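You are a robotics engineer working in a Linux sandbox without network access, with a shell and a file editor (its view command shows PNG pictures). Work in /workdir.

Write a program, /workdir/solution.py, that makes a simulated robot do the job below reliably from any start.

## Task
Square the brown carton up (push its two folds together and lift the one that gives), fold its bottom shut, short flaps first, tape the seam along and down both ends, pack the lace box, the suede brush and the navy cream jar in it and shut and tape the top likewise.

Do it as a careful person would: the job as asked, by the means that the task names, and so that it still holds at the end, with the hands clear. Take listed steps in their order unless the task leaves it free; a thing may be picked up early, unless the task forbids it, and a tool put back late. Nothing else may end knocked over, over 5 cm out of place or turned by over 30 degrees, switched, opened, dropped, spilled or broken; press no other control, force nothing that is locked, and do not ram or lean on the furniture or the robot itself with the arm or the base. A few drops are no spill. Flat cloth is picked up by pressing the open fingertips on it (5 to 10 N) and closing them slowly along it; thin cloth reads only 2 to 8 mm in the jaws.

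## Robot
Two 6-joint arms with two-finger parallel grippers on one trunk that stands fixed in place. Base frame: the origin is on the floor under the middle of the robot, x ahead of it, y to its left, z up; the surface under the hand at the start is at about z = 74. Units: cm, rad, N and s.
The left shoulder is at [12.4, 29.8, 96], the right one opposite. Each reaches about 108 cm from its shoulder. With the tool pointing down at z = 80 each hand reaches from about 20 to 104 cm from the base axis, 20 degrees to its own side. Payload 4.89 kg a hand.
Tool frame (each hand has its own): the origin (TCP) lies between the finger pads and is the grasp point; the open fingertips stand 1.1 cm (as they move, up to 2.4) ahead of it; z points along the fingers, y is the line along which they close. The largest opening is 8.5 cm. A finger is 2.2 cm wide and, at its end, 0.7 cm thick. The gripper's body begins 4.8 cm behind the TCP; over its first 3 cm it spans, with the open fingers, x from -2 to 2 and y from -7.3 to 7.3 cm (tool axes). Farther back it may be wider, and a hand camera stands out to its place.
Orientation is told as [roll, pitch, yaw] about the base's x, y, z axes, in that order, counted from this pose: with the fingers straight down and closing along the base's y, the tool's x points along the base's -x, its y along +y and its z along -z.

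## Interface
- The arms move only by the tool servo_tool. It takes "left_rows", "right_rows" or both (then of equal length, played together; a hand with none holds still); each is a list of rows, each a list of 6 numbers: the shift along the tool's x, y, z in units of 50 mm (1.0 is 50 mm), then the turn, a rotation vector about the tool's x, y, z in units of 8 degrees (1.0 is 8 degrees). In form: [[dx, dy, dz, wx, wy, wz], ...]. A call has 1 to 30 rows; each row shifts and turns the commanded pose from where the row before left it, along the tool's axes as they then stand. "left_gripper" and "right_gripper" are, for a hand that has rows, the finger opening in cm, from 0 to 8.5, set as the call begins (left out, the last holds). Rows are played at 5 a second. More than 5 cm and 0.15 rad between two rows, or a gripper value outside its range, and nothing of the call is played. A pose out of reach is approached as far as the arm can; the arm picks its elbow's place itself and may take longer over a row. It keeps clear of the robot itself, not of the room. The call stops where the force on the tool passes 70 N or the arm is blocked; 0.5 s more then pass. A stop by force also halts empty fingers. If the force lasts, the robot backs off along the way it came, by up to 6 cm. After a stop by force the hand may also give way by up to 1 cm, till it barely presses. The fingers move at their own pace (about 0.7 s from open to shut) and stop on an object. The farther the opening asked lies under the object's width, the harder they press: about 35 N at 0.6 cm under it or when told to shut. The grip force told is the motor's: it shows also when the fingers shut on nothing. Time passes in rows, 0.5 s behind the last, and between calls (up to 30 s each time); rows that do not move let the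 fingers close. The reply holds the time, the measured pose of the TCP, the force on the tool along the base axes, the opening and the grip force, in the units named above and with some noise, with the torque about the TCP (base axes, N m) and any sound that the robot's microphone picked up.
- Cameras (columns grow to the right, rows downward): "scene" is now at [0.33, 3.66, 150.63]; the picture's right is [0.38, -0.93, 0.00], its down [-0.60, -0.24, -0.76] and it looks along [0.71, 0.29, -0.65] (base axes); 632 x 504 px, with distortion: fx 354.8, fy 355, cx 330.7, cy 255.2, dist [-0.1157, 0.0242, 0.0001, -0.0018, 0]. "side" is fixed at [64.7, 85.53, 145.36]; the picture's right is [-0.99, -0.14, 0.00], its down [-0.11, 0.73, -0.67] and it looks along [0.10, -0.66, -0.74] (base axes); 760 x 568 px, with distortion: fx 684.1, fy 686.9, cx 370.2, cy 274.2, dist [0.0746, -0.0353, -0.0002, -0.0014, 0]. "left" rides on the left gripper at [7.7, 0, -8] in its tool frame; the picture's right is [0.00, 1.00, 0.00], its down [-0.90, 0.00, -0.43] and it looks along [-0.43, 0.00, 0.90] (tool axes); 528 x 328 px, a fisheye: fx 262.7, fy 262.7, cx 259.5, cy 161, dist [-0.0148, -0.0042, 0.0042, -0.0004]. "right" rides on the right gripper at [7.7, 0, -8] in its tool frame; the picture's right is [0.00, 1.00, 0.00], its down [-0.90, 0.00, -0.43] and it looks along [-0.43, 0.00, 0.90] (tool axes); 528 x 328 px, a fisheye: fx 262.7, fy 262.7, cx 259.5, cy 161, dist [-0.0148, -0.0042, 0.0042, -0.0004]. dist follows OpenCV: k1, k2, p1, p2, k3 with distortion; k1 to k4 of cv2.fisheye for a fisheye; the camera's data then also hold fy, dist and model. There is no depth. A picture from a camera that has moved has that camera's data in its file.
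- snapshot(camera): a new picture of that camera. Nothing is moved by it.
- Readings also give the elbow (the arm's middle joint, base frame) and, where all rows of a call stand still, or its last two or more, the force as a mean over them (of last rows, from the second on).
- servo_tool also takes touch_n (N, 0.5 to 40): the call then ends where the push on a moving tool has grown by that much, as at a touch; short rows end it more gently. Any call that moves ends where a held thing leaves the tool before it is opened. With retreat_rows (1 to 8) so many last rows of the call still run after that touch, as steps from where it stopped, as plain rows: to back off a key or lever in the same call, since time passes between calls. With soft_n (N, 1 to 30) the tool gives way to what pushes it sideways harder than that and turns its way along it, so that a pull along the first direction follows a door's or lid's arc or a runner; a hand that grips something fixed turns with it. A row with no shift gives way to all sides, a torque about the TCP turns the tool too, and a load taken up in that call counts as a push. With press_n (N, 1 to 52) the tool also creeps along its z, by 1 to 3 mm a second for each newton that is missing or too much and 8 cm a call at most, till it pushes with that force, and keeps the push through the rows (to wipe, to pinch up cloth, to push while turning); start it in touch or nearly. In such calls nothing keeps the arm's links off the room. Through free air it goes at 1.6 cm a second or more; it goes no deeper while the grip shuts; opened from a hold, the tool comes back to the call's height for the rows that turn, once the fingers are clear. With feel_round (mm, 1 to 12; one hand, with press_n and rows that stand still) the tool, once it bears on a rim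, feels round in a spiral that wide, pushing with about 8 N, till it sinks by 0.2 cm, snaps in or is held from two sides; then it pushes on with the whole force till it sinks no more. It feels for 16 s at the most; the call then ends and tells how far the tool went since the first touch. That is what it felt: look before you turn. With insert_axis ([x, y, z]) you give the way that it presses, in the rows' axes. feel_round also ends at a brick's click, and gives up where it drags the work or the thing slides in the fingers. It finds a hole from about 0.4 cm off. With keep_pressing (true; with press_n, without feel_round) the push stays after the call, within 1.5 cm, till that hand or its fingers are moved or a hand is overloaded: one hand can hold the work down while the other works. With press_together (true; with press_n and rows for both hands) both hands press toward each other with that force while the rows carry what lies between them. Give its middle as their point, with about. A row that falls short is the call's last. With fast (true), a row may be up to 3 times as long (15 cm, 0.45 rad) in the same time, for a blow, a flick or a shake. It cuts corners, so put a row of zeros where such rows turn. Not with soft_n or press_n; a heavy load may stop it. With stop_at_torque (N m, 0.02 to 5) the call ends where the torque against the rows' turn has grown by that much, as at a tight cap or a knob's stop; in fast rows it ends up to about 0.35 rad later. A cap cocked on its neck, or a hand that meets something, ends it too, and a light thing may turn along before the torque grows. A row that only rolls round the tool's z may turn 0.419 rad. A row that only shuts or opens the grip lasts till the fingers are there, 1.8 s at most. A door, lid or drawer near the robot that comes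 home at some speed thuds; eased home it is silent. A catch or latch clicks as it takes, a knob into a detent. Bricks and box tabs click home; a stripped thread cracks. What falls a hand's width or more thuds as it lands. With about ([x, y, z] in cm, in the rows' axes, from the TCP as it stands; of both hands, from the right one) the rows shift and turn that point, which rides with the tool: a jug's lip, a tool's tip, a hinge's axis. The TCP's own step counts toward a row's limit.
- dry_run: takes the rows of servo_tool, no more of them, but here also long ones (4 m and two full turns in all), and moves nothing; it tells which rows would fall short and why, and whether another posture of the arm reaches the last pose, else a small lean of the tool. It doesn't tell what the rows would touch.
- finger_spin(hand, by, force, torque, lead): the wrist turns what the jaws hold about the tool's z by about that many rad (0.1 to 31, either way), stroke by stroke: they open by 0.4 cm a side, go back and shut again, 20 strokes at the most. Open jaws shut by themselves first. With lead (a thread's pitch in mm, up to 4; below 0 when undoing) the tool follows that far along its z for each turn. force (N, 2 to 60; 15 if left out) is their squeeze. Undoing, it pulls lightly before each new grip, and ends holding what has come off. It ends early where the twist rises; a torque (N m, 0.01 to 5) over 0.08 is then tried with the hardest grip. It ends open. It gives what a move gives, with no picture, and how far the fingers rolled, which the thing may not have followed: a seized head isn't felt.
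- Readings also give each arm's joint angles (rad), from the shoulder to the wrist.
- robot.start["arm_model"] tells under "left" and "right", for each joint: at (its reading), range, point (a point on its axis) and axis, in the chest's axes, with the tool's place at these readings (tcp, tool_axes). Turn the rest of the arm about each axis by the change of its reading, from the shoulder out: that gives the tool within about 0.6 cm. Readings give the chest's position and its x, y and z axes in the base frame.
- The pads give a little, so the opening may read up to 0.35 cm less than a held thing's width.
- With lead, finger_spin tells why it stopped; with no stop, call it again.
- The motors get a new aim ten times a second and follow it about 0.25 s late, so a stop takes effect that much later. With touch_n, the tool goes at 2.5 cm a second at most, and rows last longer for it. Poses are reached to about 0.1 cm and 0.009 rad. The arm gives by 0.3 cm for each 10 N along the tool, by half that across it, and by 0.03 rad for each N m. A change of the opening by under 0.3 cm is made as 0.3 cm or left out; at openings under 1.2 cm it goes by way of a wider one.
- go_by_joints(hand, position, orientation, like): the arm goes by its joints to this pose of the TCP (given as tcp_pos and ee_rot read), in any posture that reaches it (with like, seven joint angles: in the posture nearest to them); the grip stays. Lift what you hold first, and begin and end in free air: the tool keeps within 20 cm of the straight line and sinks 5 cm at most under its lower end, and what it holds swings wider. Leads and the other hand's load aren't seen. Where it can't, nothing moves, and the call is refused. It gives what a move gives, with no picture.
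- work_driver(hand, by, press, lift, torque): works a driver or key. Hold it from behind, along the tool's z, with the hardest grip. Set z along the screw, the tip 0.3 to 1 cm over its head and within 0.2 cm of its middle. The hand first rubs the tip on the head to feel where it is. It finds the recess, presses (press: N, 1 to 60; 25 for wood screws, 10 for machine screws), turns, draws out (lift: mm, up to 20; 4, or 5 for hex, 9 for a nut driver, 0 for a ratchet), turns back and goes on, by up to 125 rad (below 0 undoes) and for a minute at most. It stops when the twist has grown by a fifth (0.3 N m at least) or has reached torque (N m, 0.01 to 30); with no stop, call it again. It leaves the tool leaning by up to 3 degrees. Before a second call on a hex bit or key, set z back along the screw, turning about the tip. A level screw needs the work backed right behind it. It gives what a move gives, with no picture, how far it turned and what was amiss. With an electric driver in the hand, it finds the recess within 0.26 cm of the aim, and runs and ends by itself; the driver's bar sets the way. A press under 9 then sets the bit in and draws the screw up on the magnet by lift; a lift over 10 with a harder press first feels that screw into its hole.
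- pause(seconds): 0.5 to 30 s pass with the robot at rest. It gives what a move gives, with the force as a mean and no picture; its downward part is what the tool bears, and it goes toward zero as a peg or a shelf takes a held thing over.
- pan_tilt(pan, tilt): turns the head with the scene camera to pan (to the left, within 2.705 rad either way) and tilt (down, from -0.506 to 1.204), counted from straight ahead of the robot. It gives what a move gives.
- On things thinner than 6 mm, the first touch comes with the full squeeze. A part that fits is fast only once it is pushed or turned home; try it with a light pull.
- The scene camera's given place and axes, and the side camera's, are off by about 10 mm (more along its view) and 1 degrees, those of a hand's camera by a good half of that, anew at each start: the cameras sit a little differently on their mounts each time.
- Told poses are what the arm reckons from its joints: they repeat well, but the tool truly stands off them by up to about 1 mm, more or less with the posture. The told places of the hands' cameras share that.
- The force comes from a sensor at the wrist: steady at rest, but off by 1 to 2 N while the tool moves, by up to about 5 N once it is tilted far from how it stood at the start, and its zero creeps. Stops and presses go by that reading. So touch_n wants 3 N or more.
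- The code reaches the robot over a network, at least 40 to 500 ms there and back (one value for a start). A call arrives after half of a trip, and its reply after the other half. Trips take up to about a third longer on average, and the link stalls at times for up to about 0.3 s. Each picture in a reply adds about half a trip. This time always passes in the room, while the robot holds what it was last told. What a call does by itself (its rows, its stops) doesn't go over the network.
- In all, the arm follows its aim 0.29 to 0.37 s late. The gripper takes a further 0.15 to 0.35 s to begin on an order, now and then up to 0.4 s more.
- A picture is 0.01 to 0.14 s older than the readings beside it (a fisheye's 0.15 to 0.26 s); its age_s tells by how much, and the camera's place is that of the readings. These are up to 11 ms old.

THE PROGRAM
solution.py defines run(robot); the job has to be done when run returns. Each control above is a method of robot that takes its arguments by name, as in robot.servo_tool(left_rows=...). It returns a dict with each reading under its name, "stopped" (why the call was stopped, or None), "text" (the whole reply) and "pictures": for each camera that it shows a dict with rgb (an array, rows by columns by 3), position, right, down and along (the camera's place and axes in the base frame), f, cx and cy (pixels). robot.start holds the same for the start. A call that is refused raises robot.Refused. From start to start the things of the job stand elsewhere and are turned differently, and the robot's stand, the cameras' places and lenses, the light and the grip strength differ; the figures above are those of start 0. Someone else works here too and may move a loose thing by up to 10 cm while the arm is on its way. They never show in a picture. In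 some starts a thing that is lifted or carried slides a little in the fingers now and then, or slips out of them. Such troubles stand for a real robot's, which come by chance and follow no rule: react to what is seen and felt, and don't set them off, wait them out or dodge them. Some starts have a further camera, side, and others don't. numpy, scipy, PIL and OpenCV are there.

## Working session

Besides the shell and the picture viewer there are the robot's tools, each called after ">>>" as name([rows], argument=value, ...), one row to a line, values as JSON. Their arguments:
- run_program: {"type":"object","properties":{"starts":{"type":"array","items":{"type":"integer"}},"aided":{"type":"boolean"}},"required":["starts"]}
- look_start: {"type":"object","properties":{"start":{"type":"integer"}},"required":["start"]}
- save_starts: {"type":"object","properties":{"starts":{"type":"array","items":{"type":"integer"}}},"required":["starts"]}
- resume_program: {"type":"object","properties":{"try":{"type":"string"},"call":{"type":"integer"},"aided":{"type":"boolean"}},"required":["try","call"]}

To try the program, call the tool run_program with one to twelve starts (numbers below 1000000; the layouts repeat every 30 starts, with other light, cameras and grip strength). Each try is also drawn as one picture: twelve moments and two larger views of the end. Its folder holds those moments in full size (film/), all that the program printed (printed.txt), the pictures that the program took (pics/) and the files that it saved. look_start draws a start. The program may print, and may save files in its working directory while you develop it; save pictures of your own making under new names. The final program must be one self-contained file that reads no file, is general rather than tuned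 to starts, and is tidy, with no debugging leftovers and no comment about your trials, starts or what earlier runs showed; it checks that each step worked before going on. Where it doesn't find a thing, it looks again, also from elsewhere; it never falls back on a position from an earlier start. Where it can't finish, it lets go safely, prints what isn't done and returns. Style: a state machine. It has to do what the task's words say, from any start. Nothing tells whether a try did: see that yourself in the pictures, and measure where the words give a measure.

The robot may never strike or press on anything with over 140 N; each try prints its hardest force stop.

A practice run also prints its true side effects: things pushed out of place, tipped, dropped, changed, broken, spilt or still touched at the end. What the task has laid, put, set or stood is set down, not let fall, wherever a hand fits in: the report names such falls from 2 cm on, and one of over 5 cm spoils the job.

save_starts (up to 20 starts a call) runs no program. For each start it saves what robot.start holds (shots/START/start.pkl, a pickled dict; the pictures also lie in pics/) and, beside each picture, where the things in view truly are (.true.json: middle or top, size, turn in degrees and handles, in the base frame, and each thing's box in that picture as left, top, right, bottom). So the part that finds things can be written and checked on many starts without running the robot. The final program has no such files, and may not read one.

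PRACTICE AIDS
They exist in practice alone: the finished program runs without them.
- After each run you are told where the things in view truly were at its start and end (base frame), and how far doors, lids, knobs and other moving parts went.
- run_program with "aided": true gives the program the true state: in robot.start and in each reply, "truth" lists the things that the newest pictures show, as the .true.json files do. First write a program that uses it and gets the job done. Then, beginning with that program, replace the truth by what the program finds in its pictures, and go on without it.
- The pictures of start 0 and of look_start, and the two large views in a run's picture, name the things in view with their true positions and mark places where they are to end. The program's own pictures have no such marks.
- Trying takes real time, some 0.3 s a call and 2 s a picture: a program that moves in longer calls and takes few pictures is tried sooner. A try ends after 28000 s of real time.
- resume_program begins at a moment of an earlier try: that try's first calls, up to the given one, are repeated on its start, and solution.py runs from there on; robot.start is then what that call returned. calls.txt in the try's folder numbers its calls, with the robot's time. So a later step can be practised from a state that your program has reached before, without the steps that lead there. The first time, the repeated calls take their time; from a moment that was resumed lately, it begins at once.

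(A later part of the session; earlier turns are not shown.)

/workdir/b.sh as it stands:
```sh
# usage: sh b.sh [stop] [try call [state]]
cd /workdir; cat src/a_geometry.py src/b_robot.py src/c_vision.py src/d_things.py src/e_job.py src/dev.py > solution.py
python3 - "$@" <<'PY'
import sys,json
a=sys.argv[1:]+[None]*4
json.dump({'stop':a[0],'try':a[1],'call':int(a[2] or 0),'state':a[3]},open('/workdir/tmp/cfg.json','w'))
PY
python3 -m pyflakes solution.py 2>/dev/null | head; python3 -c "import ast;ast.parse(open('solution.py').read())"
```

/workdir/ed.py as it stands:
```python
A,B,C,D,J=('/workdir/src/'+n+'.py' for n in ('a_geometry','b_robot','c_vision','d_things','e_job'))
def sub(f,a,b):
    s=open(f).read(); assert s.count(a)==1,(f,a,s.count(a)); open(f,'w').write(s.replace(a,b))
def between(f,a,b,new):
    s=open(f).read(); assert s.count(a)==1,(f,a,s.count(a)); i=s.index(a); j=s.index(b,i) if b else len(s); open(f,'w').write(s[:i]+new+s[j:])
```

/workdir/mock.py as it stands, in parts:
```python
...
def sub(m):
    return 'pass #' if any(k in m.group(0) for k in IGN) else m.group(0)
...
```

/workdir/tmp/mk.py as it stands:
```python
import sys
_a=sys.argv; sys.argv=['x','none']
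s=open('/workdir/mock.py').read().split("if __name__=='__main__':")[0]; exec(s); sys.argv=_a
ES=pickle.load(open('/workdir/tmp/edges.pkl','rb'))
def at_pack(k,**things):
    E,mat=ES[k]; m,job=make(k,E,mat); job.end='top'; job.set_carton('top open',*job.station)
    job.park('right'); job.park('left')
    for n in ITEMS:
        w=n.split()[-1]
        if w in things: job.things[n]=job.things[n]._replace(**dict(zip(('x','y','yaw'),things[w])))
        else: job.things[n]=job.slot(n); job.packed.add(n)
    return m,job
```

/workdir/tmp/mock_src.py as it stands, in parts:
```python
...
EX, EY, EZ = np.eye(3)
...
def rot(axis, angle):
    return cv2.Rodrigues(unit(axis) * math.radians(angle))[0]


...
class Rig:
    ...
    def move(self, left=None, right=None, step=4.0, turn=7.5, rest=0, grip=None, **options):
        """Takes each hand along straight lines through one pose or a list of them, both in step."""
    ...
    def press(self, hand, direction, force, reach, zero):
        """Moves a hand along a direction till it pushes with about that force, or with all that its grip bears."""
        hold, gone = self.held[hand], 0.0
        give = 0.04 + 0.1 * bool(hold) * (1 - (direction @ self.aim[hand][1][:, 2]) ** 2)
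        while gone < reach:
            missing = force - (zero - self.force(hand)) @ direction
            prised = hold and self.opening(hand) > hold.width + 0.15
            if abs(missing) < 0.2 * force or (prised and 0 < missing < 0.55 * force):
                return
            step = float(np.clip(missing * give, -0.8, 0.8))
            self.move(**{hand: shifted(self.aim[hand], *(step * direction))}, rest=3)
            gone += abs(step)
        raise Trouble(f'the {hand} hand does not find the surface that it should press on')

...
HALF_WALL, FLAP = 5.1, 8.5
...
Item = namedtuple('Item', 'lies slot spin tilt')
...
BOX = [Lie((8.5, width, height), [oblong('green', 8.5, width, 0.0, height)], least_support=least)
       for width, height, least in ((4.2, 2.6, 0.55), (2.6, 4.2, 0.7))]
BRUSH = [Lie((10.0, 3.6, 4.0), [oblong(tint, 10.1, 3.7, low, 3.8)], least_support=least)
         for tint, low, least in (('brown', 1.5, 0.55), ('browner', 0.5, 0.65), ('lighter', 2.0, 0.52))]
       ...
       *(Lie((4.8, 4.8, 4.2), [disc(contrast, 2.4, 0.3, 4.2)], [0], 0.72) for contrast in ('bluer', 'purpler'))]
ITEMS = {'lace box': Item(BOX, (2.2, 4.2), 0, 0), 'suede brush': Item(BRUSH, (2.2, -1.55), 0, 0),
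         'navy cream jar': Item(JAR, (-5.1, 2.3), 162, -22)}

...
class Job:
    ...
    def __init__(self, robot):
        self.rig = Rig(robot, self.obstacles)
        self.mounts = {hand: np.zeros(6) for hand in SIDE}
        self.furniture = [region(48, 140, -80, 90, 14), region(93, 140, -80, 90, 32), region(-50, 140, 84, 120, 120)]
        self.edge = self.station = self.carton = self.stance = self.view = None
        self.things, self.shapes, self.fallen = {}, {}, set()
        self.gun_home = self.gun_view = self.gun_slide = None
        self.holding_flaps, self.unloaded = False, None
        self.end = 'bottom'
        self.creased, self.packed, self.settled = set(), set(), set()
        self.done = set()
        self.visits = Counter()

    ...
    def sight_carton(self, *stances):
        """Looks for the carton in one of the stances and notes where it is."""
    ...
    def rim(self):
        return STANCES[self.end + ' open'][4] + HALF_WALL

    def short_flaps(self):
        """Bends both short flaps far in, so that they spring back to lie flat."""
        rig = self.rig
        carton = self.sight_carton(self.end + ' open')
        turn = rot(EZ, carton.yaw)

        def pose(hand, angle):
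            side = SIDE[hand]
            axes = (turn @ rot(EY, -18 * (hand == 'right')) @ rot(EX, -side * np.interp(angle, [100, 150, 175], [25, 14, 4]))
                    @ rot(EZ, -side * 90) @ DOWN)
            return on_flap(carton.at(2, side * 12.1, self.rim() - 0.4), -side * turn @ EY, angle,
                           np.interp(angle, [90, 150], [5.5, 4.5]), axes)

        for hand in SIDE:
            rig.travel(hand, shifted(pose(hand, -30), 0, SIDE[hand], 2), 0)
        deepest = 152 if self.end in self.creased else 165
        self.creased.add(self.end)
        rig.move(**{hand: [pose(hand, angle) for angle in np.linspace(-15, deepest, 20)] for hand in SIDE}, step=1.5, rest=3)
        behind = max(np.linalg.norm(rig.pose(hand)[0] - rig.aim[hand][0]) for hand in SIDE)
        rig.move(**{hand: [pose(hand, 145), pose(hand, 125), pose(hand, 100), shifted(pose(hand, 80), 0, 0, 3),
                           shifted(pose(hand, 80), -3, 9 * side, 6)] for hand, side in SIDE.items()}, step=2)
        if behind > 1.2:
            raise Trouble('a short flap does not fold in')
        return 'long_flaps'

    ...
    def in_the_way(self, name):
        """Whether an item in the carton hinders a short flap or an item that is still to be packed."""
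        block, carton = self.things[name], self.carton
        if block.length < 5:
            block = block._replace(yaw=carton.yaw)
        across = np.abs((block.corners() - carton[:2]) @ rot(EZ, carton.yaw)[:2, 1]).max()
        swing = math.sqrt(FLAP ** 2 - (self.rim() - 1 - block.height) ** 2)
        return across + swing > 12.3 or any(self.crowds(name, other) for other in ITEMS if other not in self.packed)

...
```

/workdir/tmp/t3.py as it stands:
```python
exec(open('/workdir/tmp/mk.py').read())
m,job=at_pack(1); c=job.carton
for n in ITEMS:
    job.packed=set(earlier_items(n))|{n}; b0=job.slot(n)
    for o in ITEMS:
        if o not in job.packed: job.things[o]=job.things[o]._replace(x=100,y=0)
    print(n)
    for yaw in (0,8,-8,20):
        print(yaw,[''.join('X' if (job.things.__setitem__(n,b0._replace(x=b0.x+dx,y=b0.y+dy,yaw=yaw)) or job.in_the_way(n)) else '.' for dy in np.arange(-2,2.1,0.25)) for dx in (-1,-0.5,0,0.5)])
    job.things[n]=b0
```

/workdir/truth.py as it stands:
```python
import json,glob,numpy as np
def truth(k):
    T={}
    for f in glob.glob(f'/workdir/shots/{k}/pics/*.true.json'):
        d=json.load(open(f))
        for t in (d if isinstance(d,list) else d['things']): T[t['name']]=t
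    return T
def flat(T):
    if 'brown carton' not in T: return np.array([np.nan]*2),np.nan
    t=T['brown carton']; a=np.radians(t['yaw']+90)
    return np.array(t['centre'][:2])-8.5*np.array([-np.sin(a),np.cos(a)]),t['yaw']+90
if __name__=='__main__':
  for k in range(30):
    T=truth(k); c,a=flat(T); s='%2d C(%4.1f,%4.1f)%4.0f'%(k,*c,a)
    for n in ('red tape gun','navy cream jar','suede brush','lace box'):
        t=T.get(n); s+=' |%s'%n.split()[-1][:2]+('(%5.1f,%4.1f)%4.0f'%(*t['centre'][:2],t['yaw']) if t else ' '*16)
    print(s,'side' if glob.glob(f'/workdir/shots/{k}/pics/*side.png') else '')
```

```bash
cd /workdir && python3 - <<'E'
from ed import *
sub(D,"Item(BOX, (2.2, 4.2), 0, 0), 'suede brush': Item(BRUSH, (2.2, -1.55), 0, 0),","Item(BOX, (2.3, 3.35), 0, 0), 'suede brush': Item(BRUSH, (2.3, -2.6), 0, 0),")
sub(D,"(-5.1, 2.3), 162","(-5.15, 1.3), 162")
sub(J,"""        swing = math.sqrt(FLAP ** 2 - (self.rim() - 1 - block.height) ** 2)
        return across + swing > 12.3 or""","""        swing = math.sqrt(FLAP ** 2 - (self.rim() - 1.2 - block.height) ** 2)
        return across + swing > 11.9 or""")
sub(J,"""        carton = self.sight_carton(self.end + ' open')
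        turn = rot(EZ, carton.yaw)

        def pose(hand, angle):""","""        carton = self.sight_carton(self.end + ' open', self.end + ' half shut')
        turn = rot(EZ, carton.yaw)

        def pose(hand, angle):""")
sub(J,"""        deepest = 152 if self.end in self.creased else 165
        self.creased.add(self.end)
        rig.move(**{hand: [pose(hand, angle) for angle in np.linspace(-15, deepest, 20)]""","""        rig.move(**{hand: [pose(hand, angle) for angle in np.linspace(-15, 165, 20)]""")
sub(J,"self.creased, self.packed, self.settled = set(), set(), set()","self.packed, self.settled = set(), set()")
sub(B,"""        hold, gone = self.held[hand], 0.0
""","""        hold, gone, step = self.held[hand], 0.0, 0.0
""")
sub(B,"""            step = float(np.clip(missing * give, -0.8, 0.8))
""","""            if missing * step < 0:
                give *= 0.6
            step = float(np.clip(missing * give, -0.8, 0.8))
""")
E
python3 tmp/t3.py | grep -v carton; grep -n "creased" src/*.py tmp/*.py mock.py
```

```text
lace box
0 ['XXXXXX.......XXXX', 'XXXXXX.......XXXX', 'XXXXXX.......XXXX', 'XXXXXX.......XXXX']
8 ['XXXXX......XXXXXX', 'XXXXXX.....XXXXXX', 'XXXXXX.....XXXXXX', 'XXXXXX.....XXXXXX']
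-8 ['XXXXXXX....XXXXXX', 'XXXXXX.....XXXXXX', 'XXXXXX.....XXXXXX', 'XXXXXX.....XXXXXX']
20 ['XXXXXX..XXXXXXXXX', 'XXXXXX..XXXXXXXXX', 'XXXXXXX.XXXXXXXXX', 'XXXXXXXXXXXXXXXXX']
suede brush
0 ['XXXXX............', 'XXXXX............', 'XXXXX............', 'XXXXX............']
8 ['XXXXXXXX.........', 'XXXXXXXX.........', 'XXXXXXXX.........', 'XXXXXXXX.........']
-8 ['XXXXXXXX.........', 'XXXXXXXX.........', 'XXXXXXXX.........', 'XXXXXXXX.........']
20 ['XXXXXXXXXXXX.....', 'XXXXXXXXXXXX.....', 'XXXXXXXXXXXX.....', 'XXXXXXXXXXXX.....']
navy cream jar
0 ['..............XXX', '..............XXX', '..............XXX', '..............XXX']
8 ['..............XXX', '..............XXX', '..............XXX', '..............XXX']
-8 ['..............XXX', '..............XXX', '..............XXX', '..............XXX']
20 ['..............XXX', '..............XXX', '..............XXX', '..............XXX']
tmp/e2.py:319:sub(J,"""        self.creased = set()
tmp/e2.py:320:""","""        self.creased, self.packed, self.loose = set(), set(), set()
```

```bash
cd /workdir && python3 - <<'E'
from ed import *
sub(D,"(2.3, 3.35)","(2.3, 3.65)")
sub(D,"(-5.15, 1.3)","(-5.15, 1.6)")
sub(J,"across + swing > 11.9","across + swing > 11.8")
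E
python3 tmp/t3.py | grep -v carton | grep -v '^[2-]'; sh b.sh
```

```text
lace box
0 ['XXXX.......XXXXXX', 'XXXX.......XXXXXX', 'XXXX.......XXXXXX', 'XXXX.......XXXXXX']
8 ['XXXX.....XXXXXXXX', 'XXXXX....XXXXXXXX', 'XXXXX....XXXXXXXX', 'XXXXX....XXXXXXXX']
suede brush
0 ['XXXXXX...........', 'XXXXXX...........', 'XXXXXX...........', 'XXXXXX...........']
8 ['XXXXXXXXX........', 'XXXXXXXXX........', 'XXXXXXXXX........', 'XXXXXXXXX........']
navy cream jar
0 ['............XXXXX', '............XXXXX', '............XXXXX', '............XXXXX']
8 ['............XXXXX', '............XXXXX', '............XXXXX', '............XXXXX']
```

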